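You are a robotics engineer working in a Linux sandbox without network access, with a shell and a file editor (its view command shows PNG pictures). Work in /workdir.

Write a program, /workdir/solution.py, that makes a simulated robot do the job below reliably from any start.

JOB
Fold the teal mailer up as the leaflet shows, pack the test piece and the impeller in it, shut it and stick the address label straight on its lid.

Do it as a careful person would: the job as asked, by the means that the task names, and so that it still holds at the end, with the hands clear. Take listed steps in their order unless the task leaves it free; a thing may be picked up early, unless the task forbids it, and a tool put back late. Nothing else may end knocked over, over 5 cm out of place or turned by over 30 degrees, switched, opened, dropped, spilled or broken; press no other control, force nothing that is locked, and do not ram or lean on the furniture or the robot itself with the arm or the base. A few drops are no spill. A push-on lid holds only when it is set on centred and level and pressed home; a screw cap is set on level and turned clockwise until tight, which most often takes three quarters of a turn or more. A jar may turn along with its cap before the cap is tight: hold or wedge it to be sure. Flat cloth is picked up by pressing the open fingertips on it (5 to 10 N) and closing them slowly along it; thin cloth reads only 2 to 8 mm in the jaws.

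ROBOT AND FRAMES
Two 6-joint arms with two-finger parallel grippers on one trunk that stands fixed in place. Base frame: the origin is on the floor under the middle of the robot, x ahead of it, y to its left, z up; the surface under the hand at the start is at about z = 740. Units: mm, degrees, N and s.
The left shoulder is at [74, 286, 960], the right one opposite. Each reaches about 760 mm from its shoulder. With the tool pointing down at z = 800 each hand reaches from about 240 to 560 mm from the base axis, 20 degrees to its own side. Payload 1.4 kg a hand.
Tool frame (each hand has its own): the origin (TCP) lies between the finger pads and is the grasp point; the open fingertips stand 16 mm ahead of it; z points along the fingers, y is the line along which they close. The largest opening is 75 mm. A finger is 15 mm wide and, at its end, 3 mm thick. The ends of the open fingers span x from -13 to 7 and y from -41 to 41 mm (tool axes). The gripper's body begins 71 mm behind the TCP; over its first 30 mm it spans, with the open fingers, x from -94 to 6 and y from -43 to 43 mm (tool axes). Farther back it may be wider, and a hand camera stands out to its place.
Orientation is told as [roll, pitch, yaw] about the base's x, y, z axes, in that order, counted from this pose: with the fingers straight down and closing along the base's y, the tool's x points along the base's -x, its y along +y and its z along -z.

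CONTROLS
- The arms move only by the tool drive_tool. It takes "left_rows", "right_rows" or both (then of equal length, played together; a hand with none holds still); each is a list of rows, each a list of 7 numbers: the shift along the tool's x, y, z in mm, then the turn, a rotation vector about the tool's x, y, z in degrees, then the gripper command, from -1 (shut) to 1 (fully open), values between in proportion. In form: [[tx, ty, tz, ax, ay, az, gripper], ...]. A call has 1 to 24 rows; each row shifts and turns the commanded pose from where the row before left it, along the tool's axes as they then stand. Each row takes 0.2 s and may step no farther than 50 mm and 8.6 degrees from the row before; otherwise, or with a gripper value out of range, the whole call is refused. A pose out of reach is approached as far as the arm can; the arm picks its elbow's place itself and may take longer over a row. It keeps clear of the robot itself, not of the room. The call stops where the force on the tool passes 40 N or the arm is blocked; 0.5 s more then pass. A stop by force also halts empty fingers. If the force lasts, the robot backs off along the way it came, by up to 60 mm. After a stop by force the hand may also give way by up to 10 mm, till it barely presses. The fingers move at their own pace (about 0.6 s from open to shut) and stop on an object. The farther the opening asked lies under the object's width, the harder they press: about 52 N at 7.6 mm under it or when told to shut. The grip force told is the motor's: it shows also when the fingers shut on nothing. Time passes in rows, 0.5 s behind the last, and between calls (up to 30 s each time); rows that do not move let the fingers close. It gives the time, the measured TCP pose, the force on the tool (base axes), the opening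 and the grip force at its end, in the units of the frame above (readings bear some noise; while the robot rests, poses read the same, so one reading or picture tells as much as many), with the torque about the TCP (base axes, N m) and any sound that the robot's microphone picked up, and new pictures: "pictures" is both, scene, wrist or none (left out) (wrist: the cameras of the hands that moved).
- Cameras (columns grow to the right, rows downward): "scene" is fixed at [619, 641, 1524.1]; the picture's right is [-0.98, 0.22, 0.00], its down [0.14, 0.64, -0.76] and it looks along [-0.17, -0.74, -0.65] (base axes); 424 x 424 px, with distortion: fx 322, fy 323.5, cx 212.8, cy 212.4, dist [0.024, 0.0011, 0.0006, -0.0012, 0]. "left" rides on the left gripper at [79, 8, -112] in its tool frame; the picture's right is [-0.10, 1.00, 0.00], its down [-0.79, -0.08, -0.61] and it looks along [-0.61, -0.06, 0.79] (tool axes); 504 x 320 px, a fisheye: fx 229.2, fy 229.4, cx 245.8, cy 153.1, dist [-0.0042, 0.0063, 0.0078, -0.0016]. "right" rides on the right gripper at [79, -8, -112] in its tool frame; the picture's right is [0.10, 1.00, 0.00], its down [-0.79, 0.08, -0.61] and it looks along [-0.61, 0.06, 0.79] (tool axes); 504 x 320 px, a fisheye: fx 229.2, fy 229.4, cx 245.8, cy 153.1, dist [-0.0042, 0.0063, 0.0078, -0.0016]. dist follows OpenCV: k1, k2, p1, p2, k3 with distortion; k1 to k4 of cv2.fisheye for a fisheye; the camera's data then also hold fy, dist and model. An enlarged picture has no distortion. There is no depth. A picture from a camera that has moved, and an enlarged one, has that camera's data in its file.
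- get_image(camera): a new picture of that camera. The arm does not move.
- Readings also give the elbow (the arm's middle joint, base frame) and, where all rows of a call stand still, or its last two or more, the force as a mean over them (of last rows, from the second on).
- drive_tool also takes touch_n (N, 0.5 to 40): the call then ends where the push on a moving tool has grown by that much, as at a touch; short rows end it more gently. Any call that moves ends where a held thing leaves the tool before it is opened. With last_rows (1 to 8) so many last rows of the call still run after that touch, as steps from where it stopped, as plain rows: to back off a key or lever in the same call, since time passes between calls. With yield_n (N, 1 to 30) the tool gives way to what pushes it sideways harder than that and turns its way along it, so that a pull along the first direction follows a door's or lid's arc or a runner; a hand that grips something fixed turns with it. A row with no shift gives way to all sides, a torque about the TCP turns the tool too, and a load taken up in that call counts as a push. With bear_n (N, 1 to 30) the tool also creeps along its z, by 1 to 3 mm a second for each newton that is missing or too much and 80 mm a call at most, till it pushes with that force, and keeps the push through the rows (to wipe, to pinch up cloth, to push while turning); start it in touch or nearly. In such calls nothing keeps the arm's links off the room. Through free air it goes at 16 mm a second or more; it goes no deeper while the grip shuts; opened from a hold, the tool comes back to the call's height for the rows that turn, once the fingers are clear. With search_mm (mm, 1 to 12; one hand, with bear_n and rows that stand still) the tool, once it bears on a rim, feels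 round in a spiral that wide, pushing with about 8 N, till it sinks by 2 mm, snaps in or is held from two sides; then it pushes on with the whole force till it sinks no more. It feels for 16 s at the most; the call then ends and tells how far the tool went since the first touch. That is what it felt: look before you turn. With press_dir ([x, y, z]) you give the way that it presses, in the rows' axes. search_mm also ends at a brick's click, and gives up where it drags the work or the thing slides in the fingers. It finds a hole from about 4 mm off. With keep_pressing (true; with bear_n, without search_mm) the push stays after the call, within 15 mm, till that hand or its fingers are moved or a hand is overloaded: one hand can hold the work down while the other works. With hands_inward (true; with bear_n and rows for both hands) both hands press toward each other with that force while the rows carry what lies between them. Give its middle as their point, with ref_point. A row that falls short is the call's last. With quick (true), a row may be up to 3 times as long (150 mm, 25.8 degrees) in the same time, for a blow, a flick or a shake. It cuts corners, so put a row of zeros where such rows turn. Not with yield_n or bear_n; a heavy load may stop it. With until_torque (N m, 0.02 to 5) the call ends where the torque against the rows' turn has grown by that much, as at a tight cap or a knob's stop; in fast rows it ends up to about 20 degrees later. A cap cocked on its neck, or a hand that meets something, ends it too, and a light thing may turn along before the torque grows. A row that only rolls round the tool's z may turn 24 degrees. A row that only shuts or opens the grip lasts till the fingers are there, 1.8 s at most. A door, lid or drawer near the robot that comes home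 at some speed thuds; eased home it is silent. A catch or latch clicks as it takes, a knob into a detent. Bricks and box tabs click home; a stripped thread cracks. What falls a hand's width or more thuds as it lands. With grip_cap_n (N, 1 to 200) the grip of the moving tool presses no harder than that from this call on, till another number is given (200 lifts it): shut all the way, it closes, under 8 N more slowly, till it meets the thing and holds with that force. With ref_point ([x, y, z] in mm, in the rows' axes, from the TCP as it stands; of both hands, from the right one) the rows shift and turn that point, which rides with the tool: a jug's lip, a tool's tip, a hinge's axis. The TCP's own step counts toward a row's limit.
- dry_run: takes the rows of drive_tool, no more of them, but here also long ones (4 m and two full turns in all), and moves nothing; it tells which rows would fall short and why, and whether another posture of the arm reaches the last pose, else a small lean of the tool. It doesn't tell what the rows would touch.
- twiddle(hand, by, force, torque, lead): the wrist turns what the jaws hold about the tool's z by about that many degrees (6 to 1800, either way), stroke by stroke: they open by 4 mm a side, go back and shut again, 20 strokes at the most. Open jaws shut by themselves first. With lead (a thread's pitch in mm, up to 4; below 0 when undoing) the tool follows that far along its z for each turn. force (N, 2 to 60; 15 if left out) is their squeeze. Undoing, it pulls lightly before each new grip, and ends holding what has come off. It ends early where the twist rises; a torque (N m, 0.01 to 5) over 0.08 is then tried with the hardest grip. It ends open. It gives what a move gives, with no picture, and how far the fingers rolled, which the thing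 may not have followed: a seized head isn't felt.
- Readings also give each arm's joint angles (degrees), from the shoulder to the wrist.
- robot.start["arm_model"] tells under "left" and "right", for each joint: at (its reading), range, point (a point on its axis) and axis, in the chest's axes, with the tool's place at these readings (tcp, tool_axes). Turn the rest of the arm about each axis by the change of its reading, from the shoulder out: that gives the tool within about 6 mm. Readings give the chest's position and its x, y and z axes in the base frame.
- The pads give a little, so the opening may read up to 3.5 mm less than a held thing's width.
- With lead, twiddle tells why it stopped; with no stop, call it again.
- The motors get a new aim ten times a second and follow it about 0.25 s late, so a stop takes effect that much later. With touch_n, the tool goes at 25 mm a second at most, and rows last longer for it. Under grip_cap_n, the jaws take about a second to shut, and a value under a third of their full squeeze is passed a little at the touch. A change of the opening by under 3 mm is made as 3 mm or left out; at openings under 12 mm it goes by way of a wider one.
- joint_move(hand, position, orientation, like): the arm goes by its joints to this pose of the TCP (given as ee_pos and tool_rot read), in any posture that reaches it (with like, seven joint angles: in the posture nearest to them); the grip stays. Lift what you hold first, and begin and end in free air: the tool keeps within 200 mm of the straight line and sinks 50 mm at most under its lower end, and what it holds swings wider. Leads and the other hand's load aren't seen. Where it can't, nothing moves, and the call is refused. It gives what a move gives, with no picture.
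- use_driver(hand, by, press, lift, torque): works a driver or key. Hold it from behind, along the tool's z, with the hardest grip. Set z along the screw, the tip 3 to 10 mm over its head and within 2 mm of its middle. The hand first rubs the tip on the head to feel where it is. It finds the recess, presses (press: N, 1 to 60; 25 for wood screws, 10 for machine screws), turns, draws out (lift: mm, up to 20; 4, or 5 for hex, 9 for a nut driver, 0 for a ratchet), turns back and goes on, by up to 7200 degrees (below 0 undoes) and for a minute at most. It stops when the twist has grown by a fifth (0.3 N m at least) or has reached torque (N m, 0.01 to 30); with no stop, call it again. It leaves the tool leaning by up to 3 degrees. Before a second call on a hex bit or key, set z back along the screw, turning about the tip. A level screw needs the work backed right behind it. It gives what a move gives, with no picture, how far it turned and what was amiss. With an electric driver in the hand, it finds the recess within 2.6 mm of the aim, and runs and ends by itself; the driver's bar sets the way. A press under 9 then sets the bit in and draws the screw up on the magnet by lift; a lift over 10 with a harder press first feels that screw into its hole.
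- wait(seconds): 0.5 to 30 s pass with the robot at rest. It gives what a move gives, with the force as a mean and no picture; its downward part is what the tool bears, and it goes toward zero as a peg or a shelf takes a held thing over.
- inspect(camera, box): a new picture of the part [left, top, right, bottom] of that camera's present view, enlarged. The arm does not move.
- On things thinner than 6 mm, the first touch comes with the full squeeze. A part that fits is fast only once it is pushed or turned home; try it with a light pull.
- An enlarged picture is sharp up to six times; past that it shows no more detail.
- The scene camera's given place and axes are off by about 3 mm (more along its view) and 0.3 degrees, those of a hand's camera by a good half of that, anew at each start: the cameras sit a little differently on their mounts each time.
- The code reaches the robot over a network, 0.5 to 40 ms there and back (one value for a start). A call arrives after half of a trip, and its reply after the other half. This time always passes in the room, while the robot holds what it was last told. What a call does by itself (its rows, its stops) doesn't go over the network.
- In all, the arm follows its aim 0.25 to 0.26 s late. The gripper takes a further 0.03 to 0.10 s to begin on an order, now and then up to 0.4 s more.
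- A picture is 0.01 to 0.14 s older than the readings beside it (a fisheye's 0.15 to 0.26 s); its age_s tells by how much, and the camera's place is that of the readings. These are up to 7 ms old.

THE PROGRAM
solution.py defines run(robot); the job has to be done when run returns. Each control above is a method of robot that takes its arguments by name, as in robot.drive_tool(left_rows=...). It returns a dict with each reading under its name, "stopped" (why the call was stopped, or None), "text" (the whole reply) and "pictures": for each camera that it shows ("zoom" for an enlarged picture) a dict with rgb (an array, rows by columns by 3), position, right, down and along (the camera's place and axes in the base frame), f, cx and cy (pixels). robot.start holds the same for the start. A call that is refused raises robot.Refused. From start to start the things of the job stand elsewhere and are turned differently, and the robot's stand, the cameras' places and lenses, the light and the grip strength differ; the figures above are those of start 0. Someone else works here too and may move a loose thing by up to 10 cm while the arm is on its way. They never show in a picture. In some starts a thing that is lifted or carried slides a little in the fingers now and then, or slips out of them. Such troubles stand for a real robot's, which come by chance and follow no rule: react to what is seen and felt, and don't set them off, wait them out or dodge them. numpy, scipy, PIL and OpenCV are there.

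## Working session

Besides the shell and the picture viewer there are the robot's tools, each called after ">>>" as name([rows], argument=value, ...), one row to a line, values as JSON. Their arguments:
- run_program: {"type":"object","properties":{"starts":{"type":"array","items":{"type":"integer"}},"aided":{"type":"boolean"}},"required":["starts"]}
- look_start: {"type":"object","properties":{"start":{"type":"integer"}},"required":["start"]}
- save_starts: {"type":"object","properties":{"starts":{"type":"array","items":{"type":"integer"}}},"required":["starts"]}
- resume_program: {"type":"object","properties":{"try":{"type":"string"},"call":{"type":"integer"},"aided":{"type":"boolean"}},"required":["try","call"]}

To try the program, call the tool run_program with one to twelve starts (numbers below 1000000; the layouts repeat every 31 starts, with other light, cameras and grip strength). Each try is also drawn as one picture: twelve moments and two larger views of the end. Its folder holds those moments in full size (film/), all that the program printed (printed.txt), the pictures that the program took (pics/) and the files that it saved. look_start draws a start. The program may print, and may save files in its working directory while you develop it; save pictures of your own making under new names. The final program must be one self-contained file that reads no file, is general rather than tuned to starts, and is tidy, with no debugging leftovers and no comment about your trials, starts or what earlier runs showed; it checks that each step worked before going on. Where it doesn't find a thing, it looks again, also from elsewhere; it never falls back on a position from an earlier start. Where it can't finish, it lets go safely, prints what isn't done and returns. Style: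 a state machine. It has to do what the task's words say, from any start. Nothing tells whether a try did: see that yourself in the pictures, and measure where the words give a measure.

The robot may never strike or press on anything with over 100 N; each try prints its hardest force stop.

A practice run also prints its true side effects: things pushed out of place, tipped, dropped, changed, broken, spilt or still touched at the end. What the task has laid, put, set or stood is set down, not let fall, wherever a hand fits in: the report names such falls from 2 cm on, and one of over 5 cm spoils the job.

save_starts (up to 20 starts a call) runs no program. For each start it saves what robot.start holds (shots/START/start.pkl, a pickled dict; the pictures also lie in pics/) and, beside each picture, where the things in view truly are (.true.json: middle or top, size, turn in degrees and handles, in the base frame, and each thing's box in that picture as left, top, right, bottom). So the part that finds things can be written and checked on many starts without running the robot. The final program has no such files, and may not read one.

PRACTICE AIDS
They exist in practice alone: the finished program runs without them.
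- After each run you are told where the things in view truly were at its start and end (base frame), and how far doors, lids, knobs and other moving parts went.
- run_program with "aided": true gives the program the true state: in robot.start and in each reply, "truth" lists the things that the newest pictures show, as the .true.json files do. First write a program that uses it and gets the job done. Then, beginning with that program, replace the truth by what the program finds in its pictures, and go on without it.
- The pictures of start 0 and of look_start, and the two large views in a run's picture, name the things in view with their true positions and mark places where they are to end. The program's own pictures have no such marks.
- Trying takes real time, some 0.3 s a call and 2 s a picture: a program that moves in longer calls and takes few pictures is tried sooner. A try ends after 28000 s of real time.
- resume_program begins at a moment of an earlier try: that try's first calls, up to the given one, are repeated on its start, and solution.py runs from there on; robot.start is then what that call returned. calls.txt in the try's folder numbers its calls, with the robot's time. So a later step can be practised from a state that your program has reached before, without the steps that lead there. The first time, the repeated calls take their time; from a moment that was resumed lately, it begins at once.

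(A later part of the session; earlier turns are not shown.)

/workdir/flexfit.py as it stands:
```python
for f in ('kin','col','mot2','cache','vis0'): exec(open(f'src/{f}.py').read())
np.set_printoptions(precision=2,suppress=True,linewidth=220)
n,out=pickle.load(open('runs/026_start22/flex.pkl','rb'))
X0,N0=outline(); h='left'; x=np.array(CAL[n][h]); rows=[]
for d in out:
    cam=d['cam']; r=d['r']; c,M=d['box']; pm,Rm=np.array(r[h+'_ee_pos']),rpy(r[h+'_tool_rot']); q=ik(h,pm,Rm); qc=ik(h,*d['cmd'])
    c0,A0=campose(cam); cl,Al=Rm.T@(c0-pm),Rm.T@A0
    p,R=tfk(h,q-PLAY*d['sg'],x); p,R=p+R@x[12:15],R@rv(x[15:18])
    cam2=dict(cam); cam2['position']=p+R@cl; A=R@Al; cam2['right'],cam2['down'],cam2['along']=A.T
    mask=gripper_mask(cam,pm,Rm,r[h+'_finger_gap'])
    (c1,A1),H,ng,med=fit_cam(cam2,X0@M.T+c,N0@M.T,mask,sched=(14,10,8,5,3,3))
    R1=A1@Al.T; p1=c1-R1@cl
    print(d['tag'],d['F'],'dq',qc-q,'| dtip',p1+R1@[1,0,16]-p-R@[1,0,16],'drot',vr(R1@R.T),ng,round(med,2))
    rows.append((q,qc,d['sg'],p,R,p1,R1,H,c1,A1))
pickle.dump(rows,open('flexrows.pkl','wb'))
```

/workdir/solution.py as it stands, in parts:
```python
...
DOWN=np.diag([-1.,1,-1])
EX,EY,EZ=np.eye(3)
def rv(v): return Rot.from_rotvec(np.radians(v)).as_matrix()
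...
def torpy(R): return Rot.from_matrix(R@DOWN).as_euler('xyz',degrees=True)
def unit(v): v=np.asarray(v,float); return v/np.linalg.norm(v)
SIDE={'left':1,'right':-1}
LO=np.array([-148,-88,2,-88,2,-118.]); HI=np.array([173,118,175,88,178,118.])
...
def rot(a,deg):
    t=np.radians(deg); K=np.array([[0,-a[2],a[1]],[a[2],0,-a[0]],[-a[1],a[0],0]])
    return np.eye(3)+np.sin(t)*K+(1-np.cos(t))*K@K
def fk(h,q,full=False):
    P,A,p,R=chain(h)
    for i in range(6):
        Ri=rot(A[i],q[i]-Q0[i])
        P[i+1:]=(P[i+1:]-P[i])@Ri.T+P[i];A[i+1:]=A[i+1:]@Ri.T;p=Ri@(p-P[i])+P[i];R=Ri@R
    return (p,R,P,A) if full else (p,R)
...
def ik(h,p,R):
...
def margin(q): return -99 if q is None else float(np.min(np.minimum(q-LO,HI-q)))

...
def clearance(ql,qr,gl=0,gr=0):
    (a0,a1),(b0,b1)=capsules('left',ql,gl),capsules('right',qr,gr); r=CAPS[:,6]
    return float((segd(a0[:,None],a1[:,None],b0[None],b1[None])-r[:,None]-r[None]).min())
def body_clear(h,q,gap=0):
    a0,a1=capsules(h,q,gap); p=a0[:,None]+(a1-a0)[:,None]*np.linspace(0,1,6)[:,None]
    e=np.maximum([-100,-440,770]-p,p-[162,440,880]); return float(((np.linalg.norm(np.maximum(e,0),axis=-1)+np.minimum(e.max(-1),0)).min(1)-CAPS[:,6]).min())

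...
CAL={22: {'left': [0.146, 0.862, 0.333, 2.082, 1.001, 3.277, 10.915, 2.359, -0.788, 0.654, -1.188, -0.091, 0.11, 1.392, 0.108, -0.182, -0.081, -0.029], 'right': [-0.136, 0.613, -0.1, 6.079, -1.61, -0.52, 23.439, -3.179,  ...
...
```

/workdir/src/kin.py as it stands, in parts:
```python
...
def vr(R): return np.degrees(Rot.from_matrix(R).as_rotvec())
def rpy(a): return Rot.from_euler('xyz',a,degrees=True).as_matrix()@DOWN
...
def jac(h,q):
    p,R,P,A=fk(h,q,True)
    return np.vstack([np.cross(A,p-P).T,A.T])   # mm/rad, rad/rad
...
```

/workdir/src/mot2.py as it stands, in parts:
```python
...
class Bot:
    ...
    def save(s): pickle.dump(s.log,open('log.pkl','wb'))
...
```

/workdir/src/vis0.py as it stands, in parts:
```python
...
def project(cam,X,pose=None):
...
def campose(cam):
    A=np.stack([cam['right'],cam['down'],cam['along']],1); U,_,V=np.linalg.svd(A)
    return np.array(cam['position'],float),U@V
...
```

```bash
cd /workdir && python3 - <<'E'
s=open('flexfit.py').read()
s=s.replace("for d in out:","S=pickle.load(open('shots/22/start.pkl','rb')); pm,Rm=np.array(S[h+'_ee_pos']),rpy(S[h+'_tool_rot']); c0,A0=campose(S['pictures'][h]); cl,Al=Rm.T@(c0-pm),Rm.T@A0\nfor d in out:")
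s=s.replace("pm,Rm=np.array(r[h+'_ee_pos']),rpy(r[h+'_tool_rot']); q=","c0,A0=campose(cam); Rm=A0@Al.T; pm=c0-Rm@cl; q=").replace("r[h+'_finger_gap']","0")
open('flexfit.py','w').write(s)
E
python3 flexfit.py
```

```text
free [0. 0. 0.] dq [ 0.08  0.65  0.28 -0.25 -0.35  0.18] | dtip [ 0.14 -0.98  0.64] drot [-0.23  0.11 -0.18] 134 0.13
load [ 0.  0. -8.] dq [ 0.02  2.75  1.19 -1.35 -1.07  0.16] | dtip [ 0.68 -0.47  0.62] drot [-0.14 -0.05 -0.15] 136 0.09
load [  0.   0. -20.] dq [-0.01  5.56  2.72 -2.19 -2.42  0.15] | dtip [ 1.36 -0.23  2.28] drot [-0.06 -0.25 -0.12] 136 0.09
load [  8.   0. -15.] dq [ -0.65   3.34   0.07 -12.26   1.13  -1.77] | dtip [-2.33 -3.02  0.53] drot [-0.63  0.49 -0.28] 136 0.1
load [ -8.   0. -15.] dq [ 0.34  4.96  3.47  5.77 -4.51  1.68] | dtip [ 6.42 -0.2   2.36] drot [-0.24 -1.13  0.09] 135 0.1
load [  0.   8. -15.] dq [-1.69  4.83  2.97  2.81  4.93 -0.28] | dtip [ 4.08 -6.68  2.07] drot [-1.01 -0.81 -0.26] 136 0.09
load [  0.  -8. -15.] dq [ 1.61  3.77  1.24 -7.26 -9.24  0.59] | dtip [0.67 3.03 1.11] drot [0.28 0.02 0.03] 135 0.09
free [0. 0. 0.] dq [-0.15 -0.73 -0.79  0.7  -0.44 -0.1 ] | dtip [-1.52 -0.26 -3.91] drot [-0.11  0.41 -0.12] 137 0.09
free [0. 0. 0.] dq [-0.27  1.02 -0.43  0.12 -0.63 -0.25] | dtip [-0.06 -1.02  1.19] drot [-0.23  0.2  -0.07] 211 0.13
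load [ 0.  0. -8.] dq [-0.06  3.04  0.18 -2.25  4.82 -1.3 ] | dtip [-0.67 -2.55  2.17] drot [-0.73  0.3   0.07] 215 0.14
load [  0.   0. -20.] dq [-0.25  5.49  1.35 -4.04 13.51 -3.47] | dtip [ 0.38 -2.78  4.83] drot [-1.2   0.28  0.18] 216 0.13
load [  8.   0. -15.] dq [ -0.71   3.35  -1.4  -12.37  10.67  -2.48] | dtip [-2.36 -3.65  3.33] drot [-0.93  0.71  0.03] 217 0.12
load [ -8.   0. -15.] dq [ 0.58  5.28  2.92  5.01 10.04 -2.1 ] | dtip [ 5.69 -0.96  4.01] drot [-0.92 -0.83  0.42] 215 0.12
load [  0.   8. -15.] dq [-1.5   4.05  1.27 -3.37 16.15 -3.45] | dtip [-0.89 -4.71  4.69] drot [-1.28  0.21  0.06] 216 0.12
load [  0.  -8. -15.] dq [ 1.75  3.84  1.07 -3.74  5.68 -1.06] | dtip [0.27 1.04 3.1 ] drot [-0.6   0.23  0.52] 214 0.11
free [0. 0. 0.] dq [ 0.03 -1.13 -0.06  0.43  0.48 -0.24] | dtip [ 0.28  0.85 -1.53] drot [-0.18  0.07  0.17] 204 0.14
free [0. 0. 0.] dq [ 0.14  0.73  0.16 -0.61  0.41 -0.36] | dtip [ 0.83 -0.14  0.78] drot [-0.33  0.02  0.08] 207 0.11
load [ 0.  0. -8.] dq [ 0.09  3.54  1.45  2.5   1.3  -0.38] | dtip [ 1.13 -0.42  1.63] drot [-0.43 -0.13 -0.01] 193 0.12
load [  0.   0. -20.] dq [ 0.18  6.3   3.09  8.38  2.91 -0.27] | dtip [ 6.71 -2.65  5.29] drot [-0.71 -1.19 -0.05] 191 0.12
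load [  8.   0. -15.] dq [-0.3   4.17  0.58 -2.4   4.92 -1.48] | dtip [-0.71 -3.55  1.91] drot [-0.74  0.06 -0.33] 195 0.12
load [ -8.   0. -15.] dq [ 0.55  5.84  4.2  14.31  0.01  0.8 ] | dtip [9.22 0.08 5.03] drot [-0.34 -1.57  0.29] 197 0.13
load [  0.   8. -15.] dq [-1.46  5.49  3.25  9.12  9.52 -1.51] | dtip [ 5.62 -5.88  5.04] drot [-1.1  -1.18 -0.41] 192 0.12
load [  0.  -8. -15.] dq [ 1.76  4.8   1.66  2.78 -4.83  0.83] | dtip [2.66 3.25 1.99] drot [ 0.17 -0.32  0.33] 196 0.12
free [0. 0. 0.] dq [-0.02 -0.62 -0.5   0.32  0.16 -0.53] | dtip [-1.76  0.38 -2.43] drot [-0.21  0.46  0.06] 238 0.12
```

```bash
cd /workdir && cat > flexfit2.py <<'E'
for f in ('kin','col','mot2','cache'): exec(open(f'src/{f}.py').read())
np.set_printoptions(precision=3,suppress=True,linewidth=220)
rows=pickle.load(open('flexrows.pkl','rb')); A=[];B=[]
for i,(q,qc,sg,p,R,p1,R1,H,c1,A1) in enumerate(rows):
    if i%8==7: continue
    J=jac('left',q); dq=np.radians(qc-q)
    a=np.vstack([J[:3]*dq,np.degrees(J[3:]*dq)*4]); o=np.zeros((6,18)); o[:,6*(i//8):6*(i//8)+6]=np.eye(6)*.2
    A.append(np.hstack([-a,o])); B.append(np.r_[p1-p,vr(R1@R.T)*4])
A=np.vstack(A);B=np.concatenate(B)
x=np.linalg.lstsq(np.vstack([A,np.eye(24)*.3]),np.r_[B,np.zeros(24)],rcond=None)[0]; print(x[:6],x[6:]*.2); r=(A@x-B).reshape(-1,6); print(np.sqrt((r**2).mean(0)))
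E
python3 flexfit2.py
```

```text
[0.215 0.05  0.119 0.06  0.074 0.09 ] [-0.027 -0.512 -0.333 -0.829  0.181 -0.346 -0.136 -0.333  0.311 -0.602  0.312  0.305 -0.003  0.266  0.242 -0.307  0.117  0.003]
[1.013 1.03  0.42  0.764 0.777 0.543]
```

```bash
cd /workdir && cat rect.py | head -30; python3 - <<'E'
for f in ('kin','vis0'): exec(open(f'src/{f}.py').read())
import pickle
from PIL import Image,ImageDraw
X,Y=np.meshgrid(np.arange(1000,-50,-5.),np.arange(900,-900,-5.),indexing='ij')
M=Image.new('RGB',(360*4,210*8))
for n in range(31):
    cam=pickle.load(open(f'shots/{n}/start.pkl','rb'))['pictures']['scene']
    uv=project(cam,np.stack([X,Y,X*0+740],-1)).astype('f4'); a=cv2.remap(cam['rgb'],uv[...,0],uv[...,1],cv2.INTER_LINEAR)/255
    im=Image.fromarray((np.clip(a/np.percentile(a,99),0,1)**.8*255).astype('u1')); d=ImageDraw.Draw(im); d.text((2,2),str(n),fill=(255,0,0))
    for x,y in ((500,470),(430,540),(380,150)): u,v=(900-y)/5,(1000-x)/5; d.ellipse([u-5,v-5,u+5,v+5],outline=(255,0,0))
    M.paste(im,(360*(n%4),210*(n//4)))
M.save('pics/m.png')
E
```

```text
import json,glob,numpy as np,cv2
from PIL import Image
a=np.radians(-44); R=np.array([[np.cos(a),-np.sin(a)],[np.sin(a),np.cos(a)]]); c=np.array([429.3,-151])
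S=3
U,V=np.meshgrid(np.arange(-240,240,1/S),np.arange(300,-140,-1/S))
P=np.stack([c[0]+R[0,0]*U+R[0,1]*V,c[1]+R[1,0]*U+R[1,1]*V,U*0+743],-1)
acc=np.zeros(U.shape+(3,));w=np.zeros(U.shape)
for f in sorted(glob.glob('runs/006_start24/pics/*zoom.json')):
    p=json.load(open(f)); im=np.array(Image.open(f[:-5]+'.png').convert('RGB'))
    d=P-p['position']; z=d@p['along']
    u=(p['f']*(d@p['right'])/z+p['cx']).astype('f4'); v=(p['f']*(d@p['down'])/z+p['cy']).astype('f4')
    m=(u>1)&(u<422)&(v>1)&(v<422)
    acc+=cv2.remap(im,u,v,cv2.INTER_CUBIC)*m[...,None]; w+=m
im=(acc/np.maximum(w,1)[...,None]).astype('uint8')
np.save('pics/rect.npy',im)
im=im.copy()
for x in range(-240,240,20):
    cv2.line(im,((x+240)*S,0),((x+240)*S,12),(255,0,0),1); cv2.putText(im,str(x),((x+240)*S-10,25),0,0.4,(255,0,0))
for y in range(-140,300,20):
    cv2.line(im,(0,(300-y)*S),(12,(300-y)*S),(255,0,0),1); cv2.putText(im,str(y),(14,(300-y)*S+4),0,0.4,(255,0,0))
Image.fromarray(im).save('pics/m1.png')
```

View /workdir/pics/m.png

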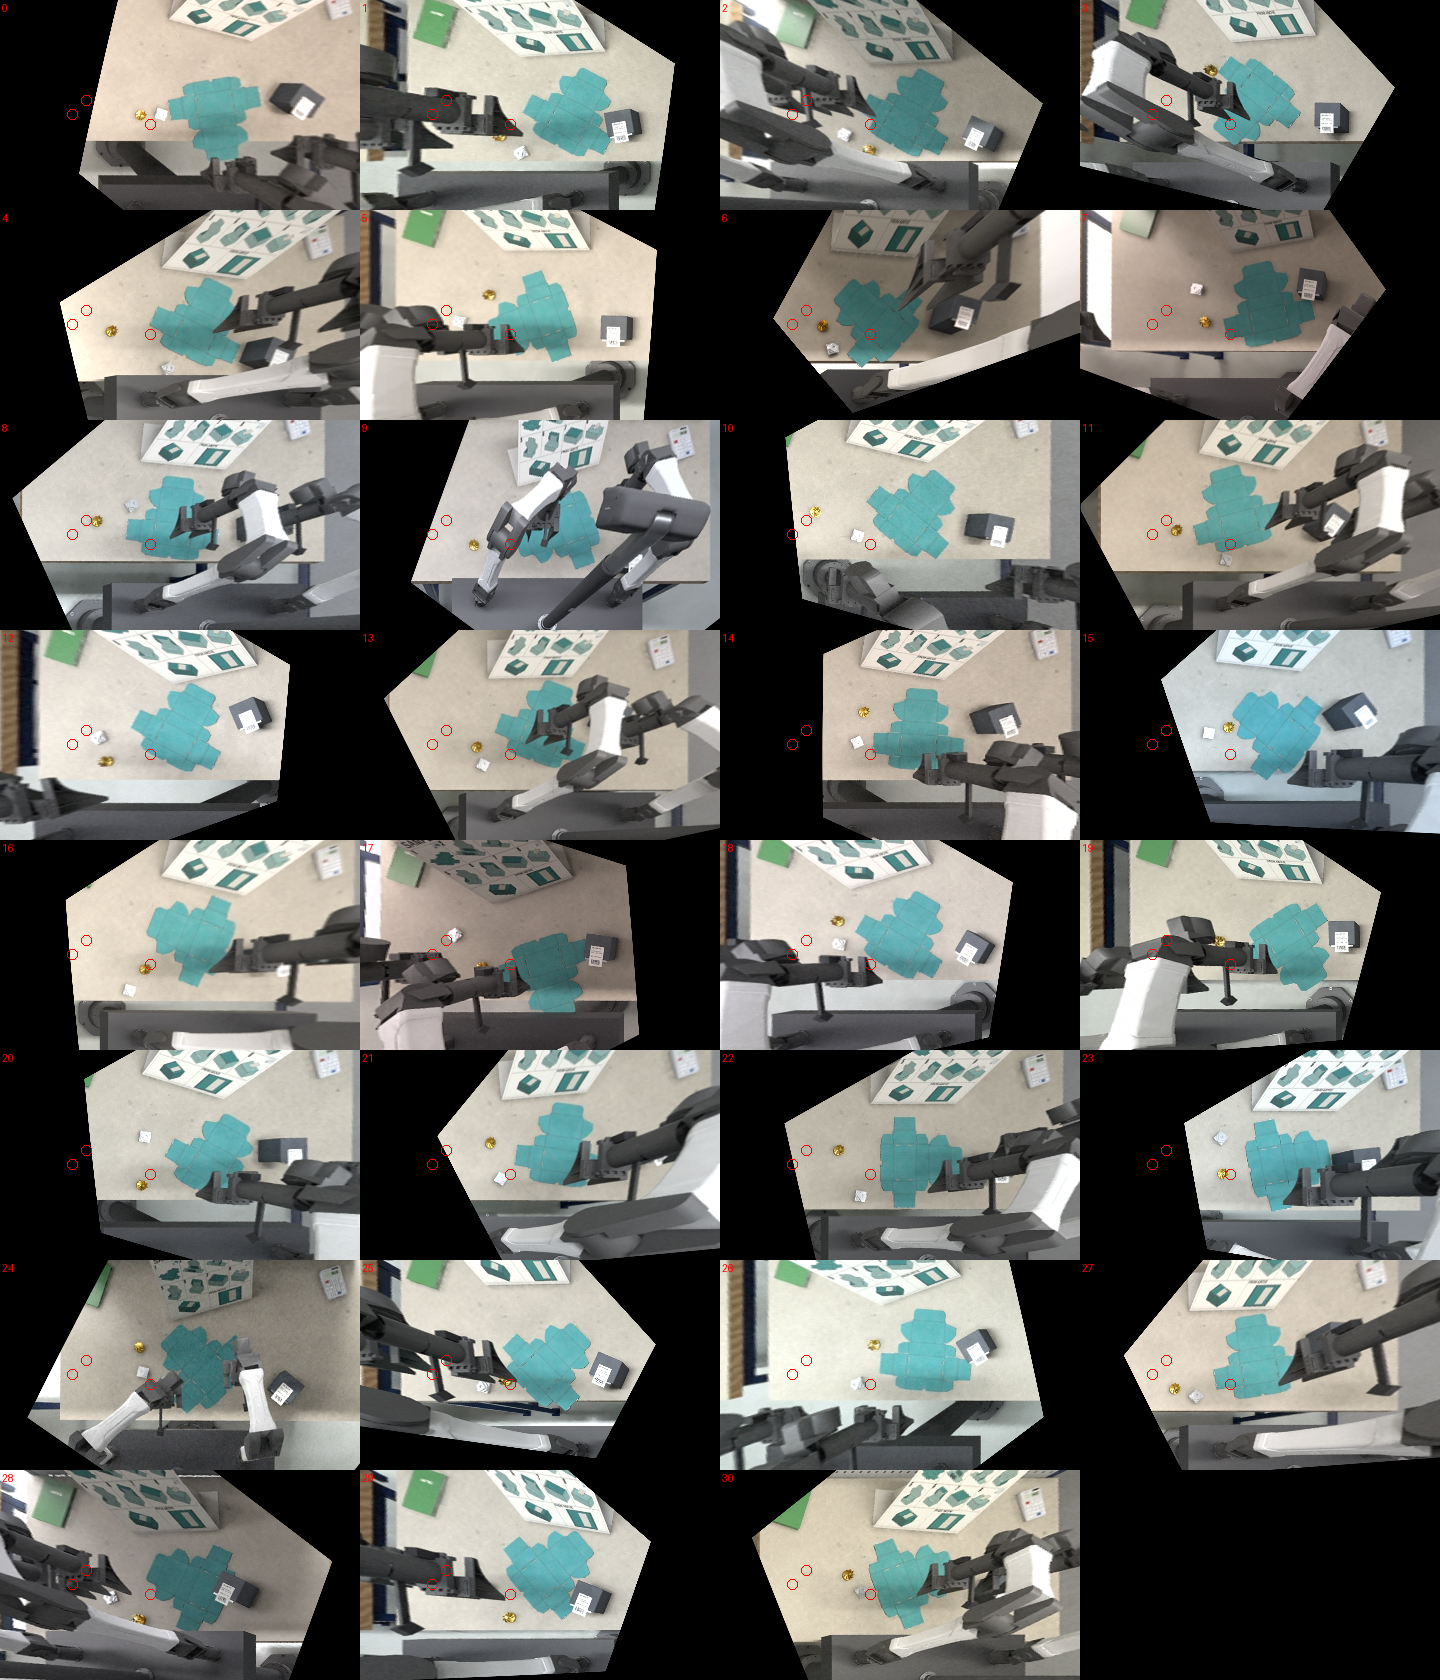

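```bash
cd /workdir && cat > src/mot3.py <<'E'
KQ=np.array([80,80,80,10,10,10.]); FR=np.array([.25,.85,.55,.6,.6,.36]); FLEX=np.array([.15,.06,.1,.06,.075,.09])
PLAY=np.array([.15,.05,0,.03,.05,.03]); TABLE=740.
OTHER={'left':'right','right':'left'}
def frame(z,x):
    z=unit(z); x=np.asarray(x,float); x=unit(x-z*(x@z)); return np.stack([x,np.cross(z,x),z],1)
def cs(a): return np.cos(np.radians(a)),np.sin(np.radians(a))
def pointing(az,al,roll=0):
    d=rot(EZ,az)@EX; c,s=cs(al)
    return frame(d*c-EZ*s,d*s+EZ*c)@rot(EZ,roll)
class P:
    def __init__(s,p,R,g=None,F=(0,0,0),at=(1,0,16),T=(0,0,0)):
        s.R=R; s.at=np.array(at,float); s.tip=np.array(p,float); s.p=s.tip-R@s.at; s.g=g; s.F=np.array(F,float); s.T=np.array(T,float)
    def wrench(s): return np.r_[s.F/1000,np.cross(s.R@s.at,s.F)/1000+s.T]
    def but(s,shift=(0,0,0),**k): return P(**{**dict(p=s.tip+shift,R=s.R,g=None,F=s.F,at=s.at,T=s.T),**k})
    def free(s,shift=(0,0,0),g=None): return P(s.tip+shift,s.R,g,at=s.at)
def tfk(h,q,x):
    p,R=fk(h,q+x[:6]); b=np.array([60,300*SIDE[h],900.]); Rb=rv(x[9:12]); return Rb@(p-b)+b+x[6:9],Rb@R
def tik(h,p,R,x):
    b=np.array([60,300*SIDE[h],900.]); Rb=rv(x[9:12]); q=ik(h,Rb.T@(p-b-x[6:9])+b,Rb.T@R)
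    return None if q is None else q-x[:6]
class Bot:
    def __init__(s,robot,cal):
        s.x={h:np.array(cal[h]) for h in SIDE}
        s.robot=robot; s.r=robot.start; s.calls=0; s.truth={}
        s.cmd={h:s.meas(h) for h in SIDE}; s.gap={h:min(75,s.r[h+'_finger_gap']) for h in SIDE}
        s.sg={h:np.zeros(6) for h in SIDE}; s.des={h:P(*s.true(h),at=(0,0,0)) for h in SIDE}
        s.note(robot.start)
    def note(s,r):
        for t in r.get('truth',[]) or []: s.truth[t['name'].replace('teal mailer ','')]=t
        if 'left_ee_pos' in r: s.r=r
        return r
    def call(s,name,**k):
        s.calls+=1; r=s.note(getattr(s.robot,name)(**k))
        snd={k:v for k,v in r.items() if 'sound' in k or 'heard' in k}
        if snd: print('  SOUND',snd)
        return r
    def meas(s,h): return np.array(s.r[h+'_ee_pos']),rpy(s.r[h+'_tool_rot'])
    def strain(s,h):
        q=ik(h,*s.meas(h)); return q,ik(h,*s.cmd[h])-q-FR*s.sg[h]
    def true(s,h):
        q,e=s.strain(h); return tfk(h,q-PLAY*s.sg[h]-FLEX*e,s.x[h])
    def tip(s,h):
        p,R=s.true(h); return p+R@s.des[h].at
    def tipjac(s,h):
        q,e=s.strain(h); J=jac(h,q); return (J[:3]+np.cross(J[3:].T,s.meas(h)[1]@s.des[h].at).T)/1000
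    def push(s,h):
        W=1/(KQ*np.radians(FR)); return np.linalg.lstsq(s.tipjac(h).T*W[:,None],KQ*np.radians(s.strain(h)[1])*W,rcond=None)[0]
    def give(s,h):
        J=s.tipjac(h); return J*((1+FLEX)/KQ)@J.T*1000
    def joints(s,h,w):
        q=tik(h,w.p,w.R,s.x[h])
        if margin(q)<0: raise RuntimeError(f'reach {h} {w.tip} {q}')
        return q
    def aim(s,h,q,qp,wrench):
        s.sg[h]=np.clip(s.sg[h]+(q-qp)/0.15,-1,1)
        return np.clip(q+(FR+PLAY)*s.sg[h]+np.degrees(jac(h,q).T@wrench/KQ)*(1+FLEX),LO+.5,HI-.5)
    def swing(s,**to):
        Q={h:(s.joints(h,s.des[h]),s.joints(h,w)) for h,w in to.items()}
        for h,w in to.items():
            if w.g is not None: s.gap[h]=w.g
        m=1
        for h,(a,c) in Q.items():
            T=[fk(h,a+(c-a)*f) for f in np.linspace(0,1,9)]
            m=max(m,int(np.ceil(8*max(max(np.linalg.norm(u[0]-v[0])/45,np.linalg.norm(vr(u[1].T@v[1]))/7.5) for u,v in zip(T,T[1:])))))
        seq={h:[(s.aim(h,a+(c-a)*(k+1)/m,a+(c-a)*k/m,np.zeros(6)),s.gap[h]) for k in range(m)] for h,(a,c) in Q.items()}
        s.des.update(to); return s.play(seq,{})
    def go(s,step=20,turn=5,kw={},df=5,**paths):
        seq={h:[] for h in paths}
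        for i in range(max(len(v) for v in paths.values())):
            tg={h:v[min(i,len(v)-1)] for h,v in paths.items()}; cur=s.des
            m=max(1,*[int(np.ceil(max(np.linalg.norm(tg[h].p-cur[h].p)/step,np.linalg.norm(vr(cur[h].R.T@tg[h].R))/turn+np.linalg.norm(tg[h].F-cur[h].F)/df+np.linalg.norm(tg[h].T-cur[h].T))-1e-6)) for h in paths])
            for h in paths:
                a,t=cur[h],tg[h]; qp=s.joints(h,a); a0=a.p+a.R@t.at; g0=s.gap[h]
                if t.g is not None: s.gap[h]=t.g
                for k in range(1,m+1):
                    f=k/m; q=s.joints(h,P(a0+(t.tip-a0)*f,a.R@rv(vr(a.R.T@t.R)*f),at=t.at))
                    seq[h].append((s.aim(h,q,qp,a.wrench()*(1-f)+t.wrench()*f),s.gap[h])); qp=q
                s.des[h]=t
        return s.play(seq,kw)
    def play(s,seq,kw):
        N=len(next(iter(seq.values())))
        Q={k:[x[0] for x in seq[k]] if k in seq else [ik(k,*s.cmd[k])]*N for k in SIDE}
        cl=min(clearance(a,c,s.gap['left'],s.gap['right']) for a,c in zip(Q['left'],Q['right'])); bd=min(body_clear(k,a) for k in seq for a in Q[k]); mg=min(margin(a) for k in seq for a in Q[k])
        if cl<10 or bd<10 or mg<2: print('  ! arm %.0f body %.0f joint %.0f'%(cl,bd,mg),{k:s.des[k].tip for k in seq})
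        for a in range(0,N,24):
            args={}
            for h in seq:
                rows=[];p,R=s.cmd[h]
                for q,g in seq[h][a:a+24]:
                    p2,R2=fk(h,q); t,w=R.T@(p2-p),vr(R.T@R2); k=min(1,49.9/max(np.linalg.norm(t),1e-9),8.55/max(np.linalg.norm(w),1e-9))
                    rows.append([float(x) for x in [*t*k,*w*k,g/37.5-1]]);p,R=p+R@t*k,R@rv(w*k)
                args[h+'_rows']=rows; s.cmd[h]=(p,R)
            r=s.call('drive_tool',**args,**kw)
            bad=[k+r[k] for k in r if 'reach' in k]+([r['stopped']] if r['stopped'] else [])
            if bad:
                for h in seq: s.cmd[h]=s.meas(h); s.des[h]=P(*s.true(h),at=(0,0,0))
                raise RuntimeError(str(bad))
        return r
    def trim(s,h,n,target=None,limit=30,times=3,tol=.7):
        """Raise the push along n until the tip has got to where it should be."""
        for _ in range(times):
            w=s.des[h]; goal=w.tip if target is None else target(); e=n@(goal-s.tip(h))
            if abs(e)<tol: break
            f=np.clip(1.2*e/(n@s.give(h)@n),-n@w.F,limit-n@w.F)
            s.go(**{h:[w.but(F=w.F+f*n)]})
E
cat > src/box.py <<'E'
def _panels():
    out={'floor':(None,None,None,[(-93.3,-56.5),(93.3,-56.5),(93.3,56.5),(-93.3,56.5)]),
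     'front':('floor',(0,-56.5),-EX,[(-91,-120.5),(-11,-120.5),(-9.5,-115),(-5.5,-111),(0,-109.5),(5.5,-111),(9.5,-115),(11,-120.5),(91,-120.5),(91,-56.5),(-91,-56.5)]),
     'back':('floor',(0,56.5),EX,[(-91,56.5),(91,56.5),(91,119.5),(-91,119.5)]),
     'lid':('back',(0,119.5),EX,[(-83.5,119.5),(83.5,119.5),(83.5,229),(-83.5,229)]),
     'flap':('lid',(0,229),EX,[(-78,229),(78,229),(78,265.5),(76.4,273.7),(71.9,280.7),(64.5,285.9),(56,287.6),(-56,287.6),(-64.5,285.9),(-71.9,280.7),(-76.4,273.7),(-78,265.5)])}
    ear=[(90,60),(139.5,60),(143.3,64),(143.3,102),(119,116),(90,118.3)]
    for s,n in ((1,'+'),(-1,'-')):
        for name,parent,x,poly in (('fear','front',90,[(x,-y) for x,y in ear[::-1]]),('bear','back',90,ear),
            ('outer','floor',93.3,[(93.3,-58.4),(156.3,-58.4),(156.3,58.4),(93.3,58.4)]),
            ('top','outer'+n,156.3,[(156.3,-56),(163.1,-54),(163.1,54),(156.3,56)]),
            ('inner','top'+n,163.1,[(163.1,-54),(225.5,-51),(225.5,51),(163.1,54)]),
            ('wing','lid',82.2,[(82.2,123),(95,125.4),(100.3,127.8),(109.5,134.2),(118.5,143.1),(130,158.3),(137,169.5),(137,204.5),(82.2,224)])):
            out[name+n]=(parent,(s*x,0),-s*EY,[(s*x,y) for x,y in poly[::s]])
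    return out
PANELS=_panels(); SIGN={1:'+',-1:'-'}
class Box:
    def __init__(s,c,yaw): s.c=np.array([c[0],c[1],TABLE]); s.yaw=yaw; s.a={k:0. for k in PANELS if k!='floor'}
    @property
    def M(s): return rot(EZ,s.yaw)
    def W(s,*p): return s.c+s.M@np.array(p,float)
    def frame(s,name,**a):
        if name=='floor': return s.M,s.c
        parent,at,axis,_=PANELS[name]; R,t=s.frame(parent,**a); at=np.array([*at,1.5]); Q=rot(axis,a.get(name,s.a[name]))
        return R@Q,t+R@(at-Q@at)
def moment(angle,length): return .013*length/182*min(angle,max(13,.48*angle))
E
cat > src/dev.py <<'E'
import pickle,base64,traceback
np.set_printoptions(precision=1,suppress=True,linewidth=200)
TRUE={'front':'front wall','back':'back wall','lid':'lid','flap':'tuck flap'}
for _n,_s in (('+','right '),('-','left ')):
    TRUE.update({k+_n:_s+v for k,v in dict(fear='front ear',bear='back ear',outer='outer wall',top='wall top',inner='inner wall',wing='lid wing').items()})
FAKE=False; SHOTS=[]
def zoom(b,pt,half=35):
    p=b.scene; c=np.array(pt)-p['position']; u=p['f']*c@p['right']/(c@p['along'])+p['cx']; v=p['f']*c@p['down']/(c@p['along'])+p['cy']
    u=np.clip(u,half,424-half);v=np.clip(v,half,424-half)
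    return b.call('inspect',camera='scene',box=[int(u-half),int(v-half),int(u+half),int(v+half)])
def look(b,m,cam='zoom',half=60,update=True,tag=''):
    if FAKE: return
    r=zoom(b,m.W(0,20,50),half) if cam=='zoom' else b.call('get_image',camera=cam)
    seen={t['name'].replace('teal mailer ','') for t in r['truth']}; t=b.truth['teal mailer']
    SHOTS.append(dict(cam=r['pictures'][cam],name=cam,truth=r['truth'],true={h:b.true(h) for h in SIDE},meas={h:b.meas(h) for h in SIDE},gap=dict(b.gap),x=b.x))
    a={k:b.truth[v]['now'] for k,v in TRUE.items() if v in seen}
    print(f' {tag} t={b.r["time_s"]:.0f} box',t['centre'] if 'teal mailer' in seen else '?',t['yaw'],'tilt',t['tilt'],' '.join(f'{k}={v:.0f}' for k,v in a.items() if abs(v)>.6))
    if update:
        m.a.update(a)
        if 'teal mailer' in seen: m.c[:2]=t['centre'][:2]; m.yaw=t['yaw']
def show(b,m,h,tag=''):
    if FAKE: return
    p=b.tip(h); d=b.des[h]
    print('  ',tag,h[0],'tip',m.M.T@(p-m.c),'err',m.M.T@(p-d.tip),'rot',m.M.T@vr(b.true(h)[1]@d.R.T),'push',m.M.T@b.push(h),'gap',b.r[h+'_finger_gap'])
MARKS={}
def mark(b,m,name):
    MARKS[name]=pickle.dumps(({k:v for k,v in b.__dict__.items() if k not in('robot','r','des')},{h:w.__dict__ for h,w in b.des.items()},m.__dict__))
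    print('== mark',name,'call',b.calls)
def run(robot):
    if RESUME:
        bd,des,md=pickle.loads(base64.b64decode(RESUME[1])); b=Bot(robot,bd['x']); b.__dict__.update(bd)
        for h in des: b.des[h].__dict__.update(des[h])
        m=Box((0,0),0); m.__dict__.update(md); names=[f.__name__ for f in STAGES]; todo=STAGES[names.index(RESUME[0])+1:]
    else:
        t=[t for t in robot.start['truth'] if t['name']=='teal mailer'][0]
        n={433:22 if t['centre'][1]<0 else 8,441:25}[round(t['centre'][0])]
        b=Bot(robot,CAL[n]); b.scene={k:v for k,v in robot.start['pictures']['scene'].items() if k!='rgb'}; m=Box(t['centre'],t['yaw']); todo=STAGES
    try:
        for f in todo: f(b,m); mark(b,m,f.__name__)
    except Exception: print(traceback.format_exc()[-700:])
    if not FAKE: pickle.dump(MARKS,open('marks.pkl','wb')); pickle.dump(SHOTS,open('shots.pkl','wb'))
E
cat > dv.py <<'E'
"""dv.py FILES [RUN:MARK] : builds solution.py for development and checks it on a fake robot"""
import sys,pickle,base64,glob,json
files=sys.argv[1].split(','); res=None
if len(sys.argv)>2:
    run,name=sys.argv[2].split(':'); d=sorted(glob.glob(f'runs/{run}*'))[0]; blob=pickle.load(open(d+'/marks.pkl','rb'))[name]
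    res=(name,base64.b64encode(blob).decode()); print('resume',d,'call',pickle.loads(blob)[0]['calls'])
src=''.join(open(f'src/{f}.py').read() for f in ['kin','col','mot3','box','cache','dev']+files)+f'RESUME={res!r}\n'
open('solution.py','w').write(src); g={}; exec(compile(src,'solution.py','exec'),g); globals().update(g); g['FAKE']=True
class Fake:
    Refused=RuntimeError
    def __init__(s,n):
        s.start=pickle.load(open(f'shots/{n}/start.pkl','rb')); s.start['truth']=sum([json.load(open(f))['things'] for f in glob.glob(f'shots/{n}/pics/*.true.json')],[])
        s.r={k:v for k,v in s.start.items() if k not in('truth',)}; s.r['stopped']=None; s.t=0
        if res:
            for h,(p,R) in pickle.loads(blob)[0]['cmd'].items(): s.r[h+'_ee_pos'],s.r[h+'_tool_rot']=p,torpy(R)
    def drive_tool(s,**k):
        s.r=dict(s.r); s.t+=.5+.2*len(k.get('left_rows') or k['right_rows'])
        for h in SIDE:
            p,R=np.array(s.r[h+'_ee_pos']),rpy(s.r[h+'_tool_rot'])
            for w in k.get(h+'_rows',[]): p,R=p+R@w[:3],R@rv(w[3:6])
            s.r[h+'_ee_pos'],s.r[h+'_tool_rot']=p,torpy(R)
        return s.r
    def get_image(s,**k): return s.r
    wait=get_image
g['Bot'].true=(lambda f:lambda s,h:(s.des[h].p,s.des[h].R) if hasattr(s,'des') else f(s,h))(g['Bot'].true)
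F=Fake(22); g['run'](F); print('robot time',round(F.t))
E
cat > src/s1.py <<'E'
HOME={h:P((300,330*SIDE[h],900),rot(EZ,20*SIDE[h])@DOWN) for h in SIDE}
def best(b,h,options): return max(options,key=lambda ws:min(margin(tik(h,w.p,w.R,b.x[h])) for w in ws))
def aside(b,m):
    h='left'; b.swing(right=HOME['right'].but(g=0))
    for name,to in (('impeller',(520,450)),('test piece',(430,480))):
        t=b.truth[name]; p=np.array([*t['centre'][:2],TABLE+4]); to=np.array([*to,TABLE+4])
        a,c=best(b,h,[(P(p,pointing(t['yaw']+k,90,180)),P(to,pointing(10,90,180))) for k in (0,90,180,270)])
        b.swing(left=a.free((0,0,70),75)); b.go(left=[a,a.but(g=40),a,a,a.free((0,0,50))],step=25)
        b.swing(left=c.free((0,0,50))); b.go(left=[c,c.but(g=75),c,c.free((0,0,70))],step=25)
        t['centre'][:2]=to[:2]; t['yaw']=10
def drag(b,m):
    h='left'; to=Box((410,150),165)
    for k in range(3):
        if np.linalg.norm(m.c-to.c)<12 and abs((m.yaw-to.yaw+180)%360-180)<4: break
        w=[P(x.W(116,-87,3),pointing(x.yaw+135,90,180),55) for x in (m,to)]
        b.swing(left=w[0].free((0,0,50),55)); b.go(left=[w[0].free((0,0,8)),w[0],w[0].but(F=(0,0,-10))])
        f=7*unit(w[1].tip-w[0].tip); T=.2*np.sign((to.yaw-m.yaw+180)%360-180)*EZ
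        b.go(left=[w[0].but(F=f-10*EZ,T=T),w[1].but(F=f-10*EZ,T=T),w[1].but(F=-10*EZ),w[1],w[1].free((0,0,50))])
        m.c[:]=to.c; m.yaw=to.yaw; look(b,m,'left')
GX=30
def held(m,a,r=22,g=None,dn=0,T=0,off=0,F=(0,0,0)):
    co,si=cs(a); return P(m.W(GX,-56.5-r*co-off*si,1.5+r*si-off*co),pointing(m.yaw+90,a,90),g,m.M@F-dn*EZ,T=-T*m.M[:,0])
def front(b,m):
    W,M=m.W,m.M; h='left'
    w=P(W(GX,-10,3),pointing(m.yaw-100,40,-90)); gap=50
    R=pointing(m.yaw+90,83,90); at=(1,-np.sign(R[:,1]@M[:,1])*gap/2,16); Q=lambda p,g=None,F=(0,0,0):P(p,R,g,F,at)
    b.swing(right=w.free((0,0,70),0),left=Q(W(GX,-135,60),gap))
    b.go(right=[w.free((0,0,10)),w,w.but(F=-18*EZ)],left=[Q(W(GX,-127,8)),Q(W(GX,-126,0)),Q(W(GX,-126,0),F=-4*EZ)])
    path=[Q(W(GX,-119,0),F=-4*EZ),Q(W(GX,-119,0),F=M@[0,9,-4])]
    for a in (10,20,30,40):
        co,si=cs(a); T=min(a*.25,2.2+a*.09); path.append(Q(W(GX,-53.5-64*co,64*si),F=M@[0,9*co+T*si,-9*si+T*co]))
    b.go(left=path,step=4); show(b,m,h)
    b.go(left=[Q(W(GX,-125,64*si)),Q(W(GX,-140,64*si))],step=10); look(b,m,h)
    b.go(left=[held(m,30,85,40,off=7),held(m,26,72,off=8),held(m,26,50,off=3),held(m,28,22)],turn=8); show(b,m,h)
    b.go(left=[held(m,28,22,0)]*3); show(b,m,h)
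    b.go(right=[w,w.free((0,0,40)),P(W(GX,330,130),pointing(m.yaw-90,25,-90))],step=40)
    b.go(left=[held(m,a,dn=7,T=moment(a,182)*.7) for a in range(35,96,10)]); b.call('wait',seconds=2); show(b,m,h); look(b,m,h)
def back(b,m):
    W,M=m.W,m.M
    def push(th,r,al,lean=0):
        co,si=cs(th); n=moment(th,182)/r*1000
        return P(W(GX,56.5+r*co+4.5*si,1.5+r*si-4.5*co),pointing(m.yaw-90,al,-90),F=M@[0,-n*si-lean*n*co,n*co-lean*n*si])
    w=P(W(GX,300,25),pointing(m.yaw-90,20,-90))
    b.go(left=[held(m,50,dn=3),held(m,24,dn=3)]); look(b,m)
    b.go(right=[w.free((0,0,40)),w.free(M@[0,-60,0]),w.free(M@[0,-150,0])],step=30)
    b.go(left=[held(m,50,dn=8),held(m,85,dn=12,T=.3)]); look(b,m); show(b,m,'right')
    for path in ([push(30,70,20,1),push(45,58,20,1),push(60,52,22,.8)],[push(75,50,30,.6),push(90,48,35,.5)]):
        b.go(right=path,left=[held(m,85,dn=12,T=.3,F=.4*w.F@M*[0,-1,0]) for w in path],step=8); show(b,m,'right'); show(b,m,'left'); look(b,m,update=False)
    path=[push(105,48,45,.4),push(120,48,52,.3),push(135,48,60,.2),push(152,48,65,0)]
    b.go(right=path,left=[held(m,a,dn=12,F=.4*w.F@M*[0,-1,0]) for w,a in zip(path,(55,45,45,45))],step=8); show(b,m,'right'); show(b,m,'left'); look(b,m,update=False)
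    b.trim('right',unit(path[-1].F)); show(b,m,'right'); b.call('wait',seconds=5); look(b,m,update=False)
    b.go(right=[push(120,48,50).but(F=(0,0,0)),push(80,48,35).free(),push(80,48,35).free(M@[0,40,10])],step=15); look(b,m)
STAGES=[aside,drag,front,back]
E
python3 dv.py s1
```

```text
  ! arm 444 body -6 joint 37 {'left': array([264., 212., 794.])}
== mark aside call 9
== mark drag call 12
 File "solution.py", line 277, in front
    b.go(left=[held(m,30,85,40,off=7),held(m,26,72,off=8),held(m,26,50,off=3),held(m,28,22)],turn=8); show(b,m,h)
    ~~~~^^^^^^^^^^^^^^^^^^^^^^^^^^^^^^^^^^^^^^^^^^^^^^^^^^^^^^^^^^^^^^^^^^^^^^^^^^^^^^^^^^^^^^^^^^^^
  File "solution.py", line 146, in go
    f=k/m; q=s.joints(h,P(a0+(t.tip-a0)*f,a.R@rv(vr(a.R.T@t.R)*f),at=t.at))
             ~~~~~~~~^^^^^^^^^^^^^^^^^^^^^^^^^^^^^^^^^^^^^^^^^^^^^^^^^^^^^^
  File "solution.py", line 122, in joints
    if margin(q)<0: raise RuntimeError(f'reach {h} {w.tip} {q}')
                    ^^^^^^^^^^^^^^^^^^^^^^^^^^^^^^^^^^^^^^^^^^^^
RuntimeError: reach left [415.6 286.8 777.9] [-16.5  73.5  57.   89.7  41.  -54.1]

robot time 39
```

```bash
cd /workdir && cat > scan1.py <<'E'
for f in ('kin','col','mot3','box'): exec(open(f'src/{f}.py').read())
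GX=0
def q(h,w): return ik(h,w.p,w.R)
def held(m,a,r=22,roll=90):
    co,si=cs(a); return P(m.W(GX,-56.5-r*co,1.5+r*si),pointing(m.yaw+90,a,roll))
def push(m,th,r,al,roll=-90):
    co,si=cs(th); return P(m.W(GX,56.5+r*co+4.5*si,1.5+r*si-4.5*co),pointing(m.yaw-90,al,roll))
for cx in (400,430):
  for cy in (80,120,160):
    s=''
    for yaw in (180,195,210,225):
        m=Box((cx,cy),yaw)
        L=[held(m,22),held(m,26,75),held(m,60),held(m,95),held(m,83,70)]; R=[push(m,5,240,20),push(m,30,70,20),push(m,90,48,35),push(m,152,48,60),P(m.W(GX,-10,3),pointing(yaw-100,40,-90))]
        ml=[margin(q('left',w)) for w in L]; mr=[margin(q('right',w)) for w in R]
        cl=min(clearance(q('left',a),q('right',c)) for a,c in ((L[4],R[4]),(held(m,85),R[2]),(held(m,45),R[3]))) if min(ml+mr)>-50 else -99
        s+=f' | {yaw}: L{min(ml):4.0f}({np.argmin(ml)}) R{min(mr):4.0f}({np.argmin(mr)}) c{cl:4.0f}'
    print(cx,cy,s)
E
python3 scan1.py
```

```text
400 80  | 180: L  20(0) R  22(0) c  73 | 195: L  22(0) R -99(0) c -99 | 210: L  20(0) R -99(0) c -99 | 225: L -18(0) R -99(0) c -99
400 120  | 180: L  22(0) R  19(0) c  73 | 195: L  20(0) R -99(0) c -99 | 210: L  25(1) R -99(0) c -99 | 225: L -10(0) R -99(0) c -99
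400 160  | 180: L  14(1) R  18(0) c  73 | 195: L  20(0) R -99(0) c -99 | 210: L  22(0) R -99(0) c -99 | 225: L   6(0) R -99(0) c -99
430 80  | 180: L  20(0) R  21(0) c  73 | 195: L  22(0) R -99(0) c -99 | 210: L  26(0) R -99(0) c -99 | 225: L  -8(0) R -99(0) c -99
430 120  | 180: L  21(1) R  19(0) c  73 | 195: L  20(0) R -99(0) c -99 | 210: L  26(1) R -99(0) c -99 | 225: L  -1(0) R -99(0) c -99
430 160  | 180: L   9(1) R  18(0) c  73 | 195: L  20(0) R -99(0) c -99 | 210: L  23(0) R -99(0) c -99 | 225: L  11(0) R -99(0) c -99
```

```bash
cd /workdir && sed -i 's/Box((410,150),165)/Box((410,110),183)/; s/pointing(m.yaw-90,/pointing(m.yaw-98,/g' src/s1.py && python3 dv.py s1
```

```text
  ! arm 444 body -6 joint 37 {'left': array([264., 212., 794.])}
== mark aside call 9
== mark drag call 12
== mark front call 21
== mark back call 29
robot time 70
```

```bash
cd /workdir && python3 - <<'E'
s=open('src/s1.py').read()
s=s.replace("def best(b,h,options): return max(options,key=lambda ws:min(margin(tik(h,w.p,w.R,b.x[h])) for w in ws))",
"def ease(b,h,w):\n    q=tik(h,w.p,w.R,b.x[h]); return min(margin(q),body_clear(h,q)) if margin(q)>0 else margin(q)\ndef best(b,h,options): return max(options,key=lambda ws:min(ease(b,h,w) for w in ws))")
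open('src/s1.py','w').write(s)
E
python3 dv.py s1
```

```text
== mark aside call 9
== mark drag call 12
== mark front call 21
== mark back call 29
robot time 72
```

>>> run_program(starts=[22], aided=true)

```text
start 22: the program ran to its end; ended at 58 s after 27 calls; force stops 1, the hardest at 40 N; side effects: none; picture: runs/027_start22/film.png
truly, at the start (base frame, mm): teal mailer middle [433.0, -12.0, 741.0], turned -180.0 degrees; test piece middle [264.0, 212.0, 749.0], turned 80.0 degrees; teal mailer inside top [433.0, -16.0, 743.0], turned -180.0 degrees; impeller middle [492.0, 318.0, 749.0], turned -51.0 degrees; address label middle [363.0, -390.0, 815.0], turned -90.0 degrees; teal mailer right lid wing middle [328.0, -187.0, 741.0], turned to 0.0 degrees (shut 90.0, open 0.0); teal mailer lid middle [433.0, -187.0, 741.0], turned to -0.0 degrees (shut 90.0, open 0.0); teal mailer right back ear middle [318.0, -99.0, 741.0], turned to 0.0 degrees (shut 90.0, open 0.0); teal mailer back wall middle [433.0, -100.0, 741.0], turned to -0.0 degrees (shut 90.0, open 0.0); teal mailer tuck flap middle [433.0, -269.0, 741.0], turned to -0.0 degrees (shut 90.0, open 0.0); teal mailer right outer wall middle [308.0, -12.0, 741.0], turned to -0.0 degrees (shut 90.0, open 0.0); teal mailer left lid wing middle [538.0, -187.0, 741.0], turned to 0.0 degrees (shut 90.0, open 0.0); teal mailer right front ear middle [318.0, 74.0, 741.0], turned to -0.0 degrees (shut 90.0, open 0.0); label feeder middle [401.0, -390.0, 777.0], turned -90.0 degrees; teal mailer right wall top middle [273.0, -12.0, 741.0], turned to 0.0 degrees (shut 90.0, open 0.0); teal mailer right inner wall middle [239.0, -12.0, 741.0], turned to 0.0 degrees (shut 90.0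, open 0.0)
truly, at the end (base frame, mm): teal mailer middle [382.0, 111.0, 741.0], turned 177.0 degrees; test piece middle [425.0, 478.0, 749.0], turned -169.0 degrees; teal mailer inside top [382.0, 107.0, 743.0], turned 177.0 degrees; impeller middle [518.0, 448.0, 749.0], turned 10.0 degrees; address label middle [363.0, -390.0, 815.0], turned -90.0 degrees; teal mailer front wall middle [387.0, 198.0, 751.0], turned to 17.3 degrees (shut 90.0, open 0.0); teal mailer right outer wall middle [257.0, 118.0, 742.0], turned to 0.0 degrees (shut 90.0, open 0.0); teal mailer right front ear middle [272.0, 203.0, 750.0], turned to 0.0 degrees (shut 90.0, open 0.0); teal mailer back wall middle [378.0, 23.0, 742.0], turned to 0.0 degrees (shut 90.0, open 0.0); teal mailer right back ear middle [263.0, 31.0, 742.0], turned to 0.1 degrees (shut 90.0, open 0.0); teal mailer right wall top middle [223.0, 120.0, 742.0], turned to -0.0 degrees (shut 90.0, open 0.0); teal mailer left front ear middle [501.0, 191.0, 750.0], turned to 0.0 degrees (shut 90.0, open 0.0); teal mailer right inner wall middle [188.0, 122.0, 742.0], turned to -0.0 degrees (shut 90.0, open 0.0); teal mailer left outer wall middle [507.0, 105.0, 742.0], turned to 0.2 degrees (shut 90.0, open 0.0); teal mailer left back ear middle [493.0, 19.0, 742.0], turned to 0.1 degrees (shut 90.0, open 0.0); teal mailer lid middle [373.0, -63.0, 742.0], turned to -0.0 degrees (shut 90.0, open 0.0)
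truly, parts that move: teal mailer right lid wing turns from 90 (shut) to 0 (open) degrees: 0 at the start, 0 to 0.1 on the way, 0.1 at the end; teal mailer lid turns from 90 (shut) to 0 (open) degrees: -0 at the start, -0 to -0 on the way, -0 at the end; teal mailer right back ear turns from 90 (shut) to 0 (open) degrees: 0 at the start, 0 to 0.1 on the way, 0.1 at the end; teal mailer back wall turns from 90 (shut) to 0 (open) degrees: -0 at the start, -0 to -0 on the way, 0 at the end; teal mailer tuck flap turns from 90 (shut) to 0 (open) degrees: -0 at the start, -0 to -0 on the way, 0 at the end; teal mailer right outer wall turns from 90 (shut) to 0 (open) degrees: -0 at the start, -0 to -0 on the way, 0 at the end; teal mailer left lid wing turns from 90 (shut) to 0 (open) degrees: 0 at the start, 0 to 0 on the way, 0 at the end; teal mailer right front ear turns from 90 (shut) to 0 (open) degrees: -0 at the start, -0 to -0 on the way, 0 at the end
== mark aside call 9
  t=32 box [381.0, 81.0, 741.0] 172.0 tilt 0 
  t=38 box [395.0, 85.0, 742.0] 171.0 tilt 0 
  t=44 box [382.0, 112.0, 742.0] 177.0 tilt 0 
== mark drag call 21
  ! arm 23 body 0 joint 48 {'right': array([352.6, 123.6, 743. ]), 'left': array([358.6, 239.4, 740. ])}
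    l tip [  30.1 -102.8   44.5] err [ 0.1 -0.3  3.4] rot [0.3 0.  0.1] push [-0.  10.9 -3.3] gap 50.8
  t=55 box [382.0, 111.0, 741.0] 177.0 tilt 0 front=17
ution.py", line 241, in run
    for f in todo: f(b,m); mark(b,m,f.__name__)
                   ~^^^^^
  File "solution.py", line 279, in front
    b.go(left=[held(m,30,85,40,off=7),held(m,26,72,off=8),held(m,26,50,off=3),held(m,28,22)],turn=8); show(b,m,h)
    ~~~~^^^^^^^^^^^^^^^^^^^^^^^^^^^^^^^^^^^^^^^^^^^^^^^^^^^^^^^^^^^^^^^^^^^^^^^^^^^^^^^^^^^^^^^^^^^^
  File "solution.py", line 149, in go
    return s.play(seq,kw)
           ~~~~~~^^^^^^^^
  File "solution.py", line 167, in play
    raise RuntimeError(str(bad))
RuntimeError: ['stopped in row 12 (left hand): the force on the tool passed its limit at 40 N (the readings are from after the stop); the commanded pose is now the measured one']
```

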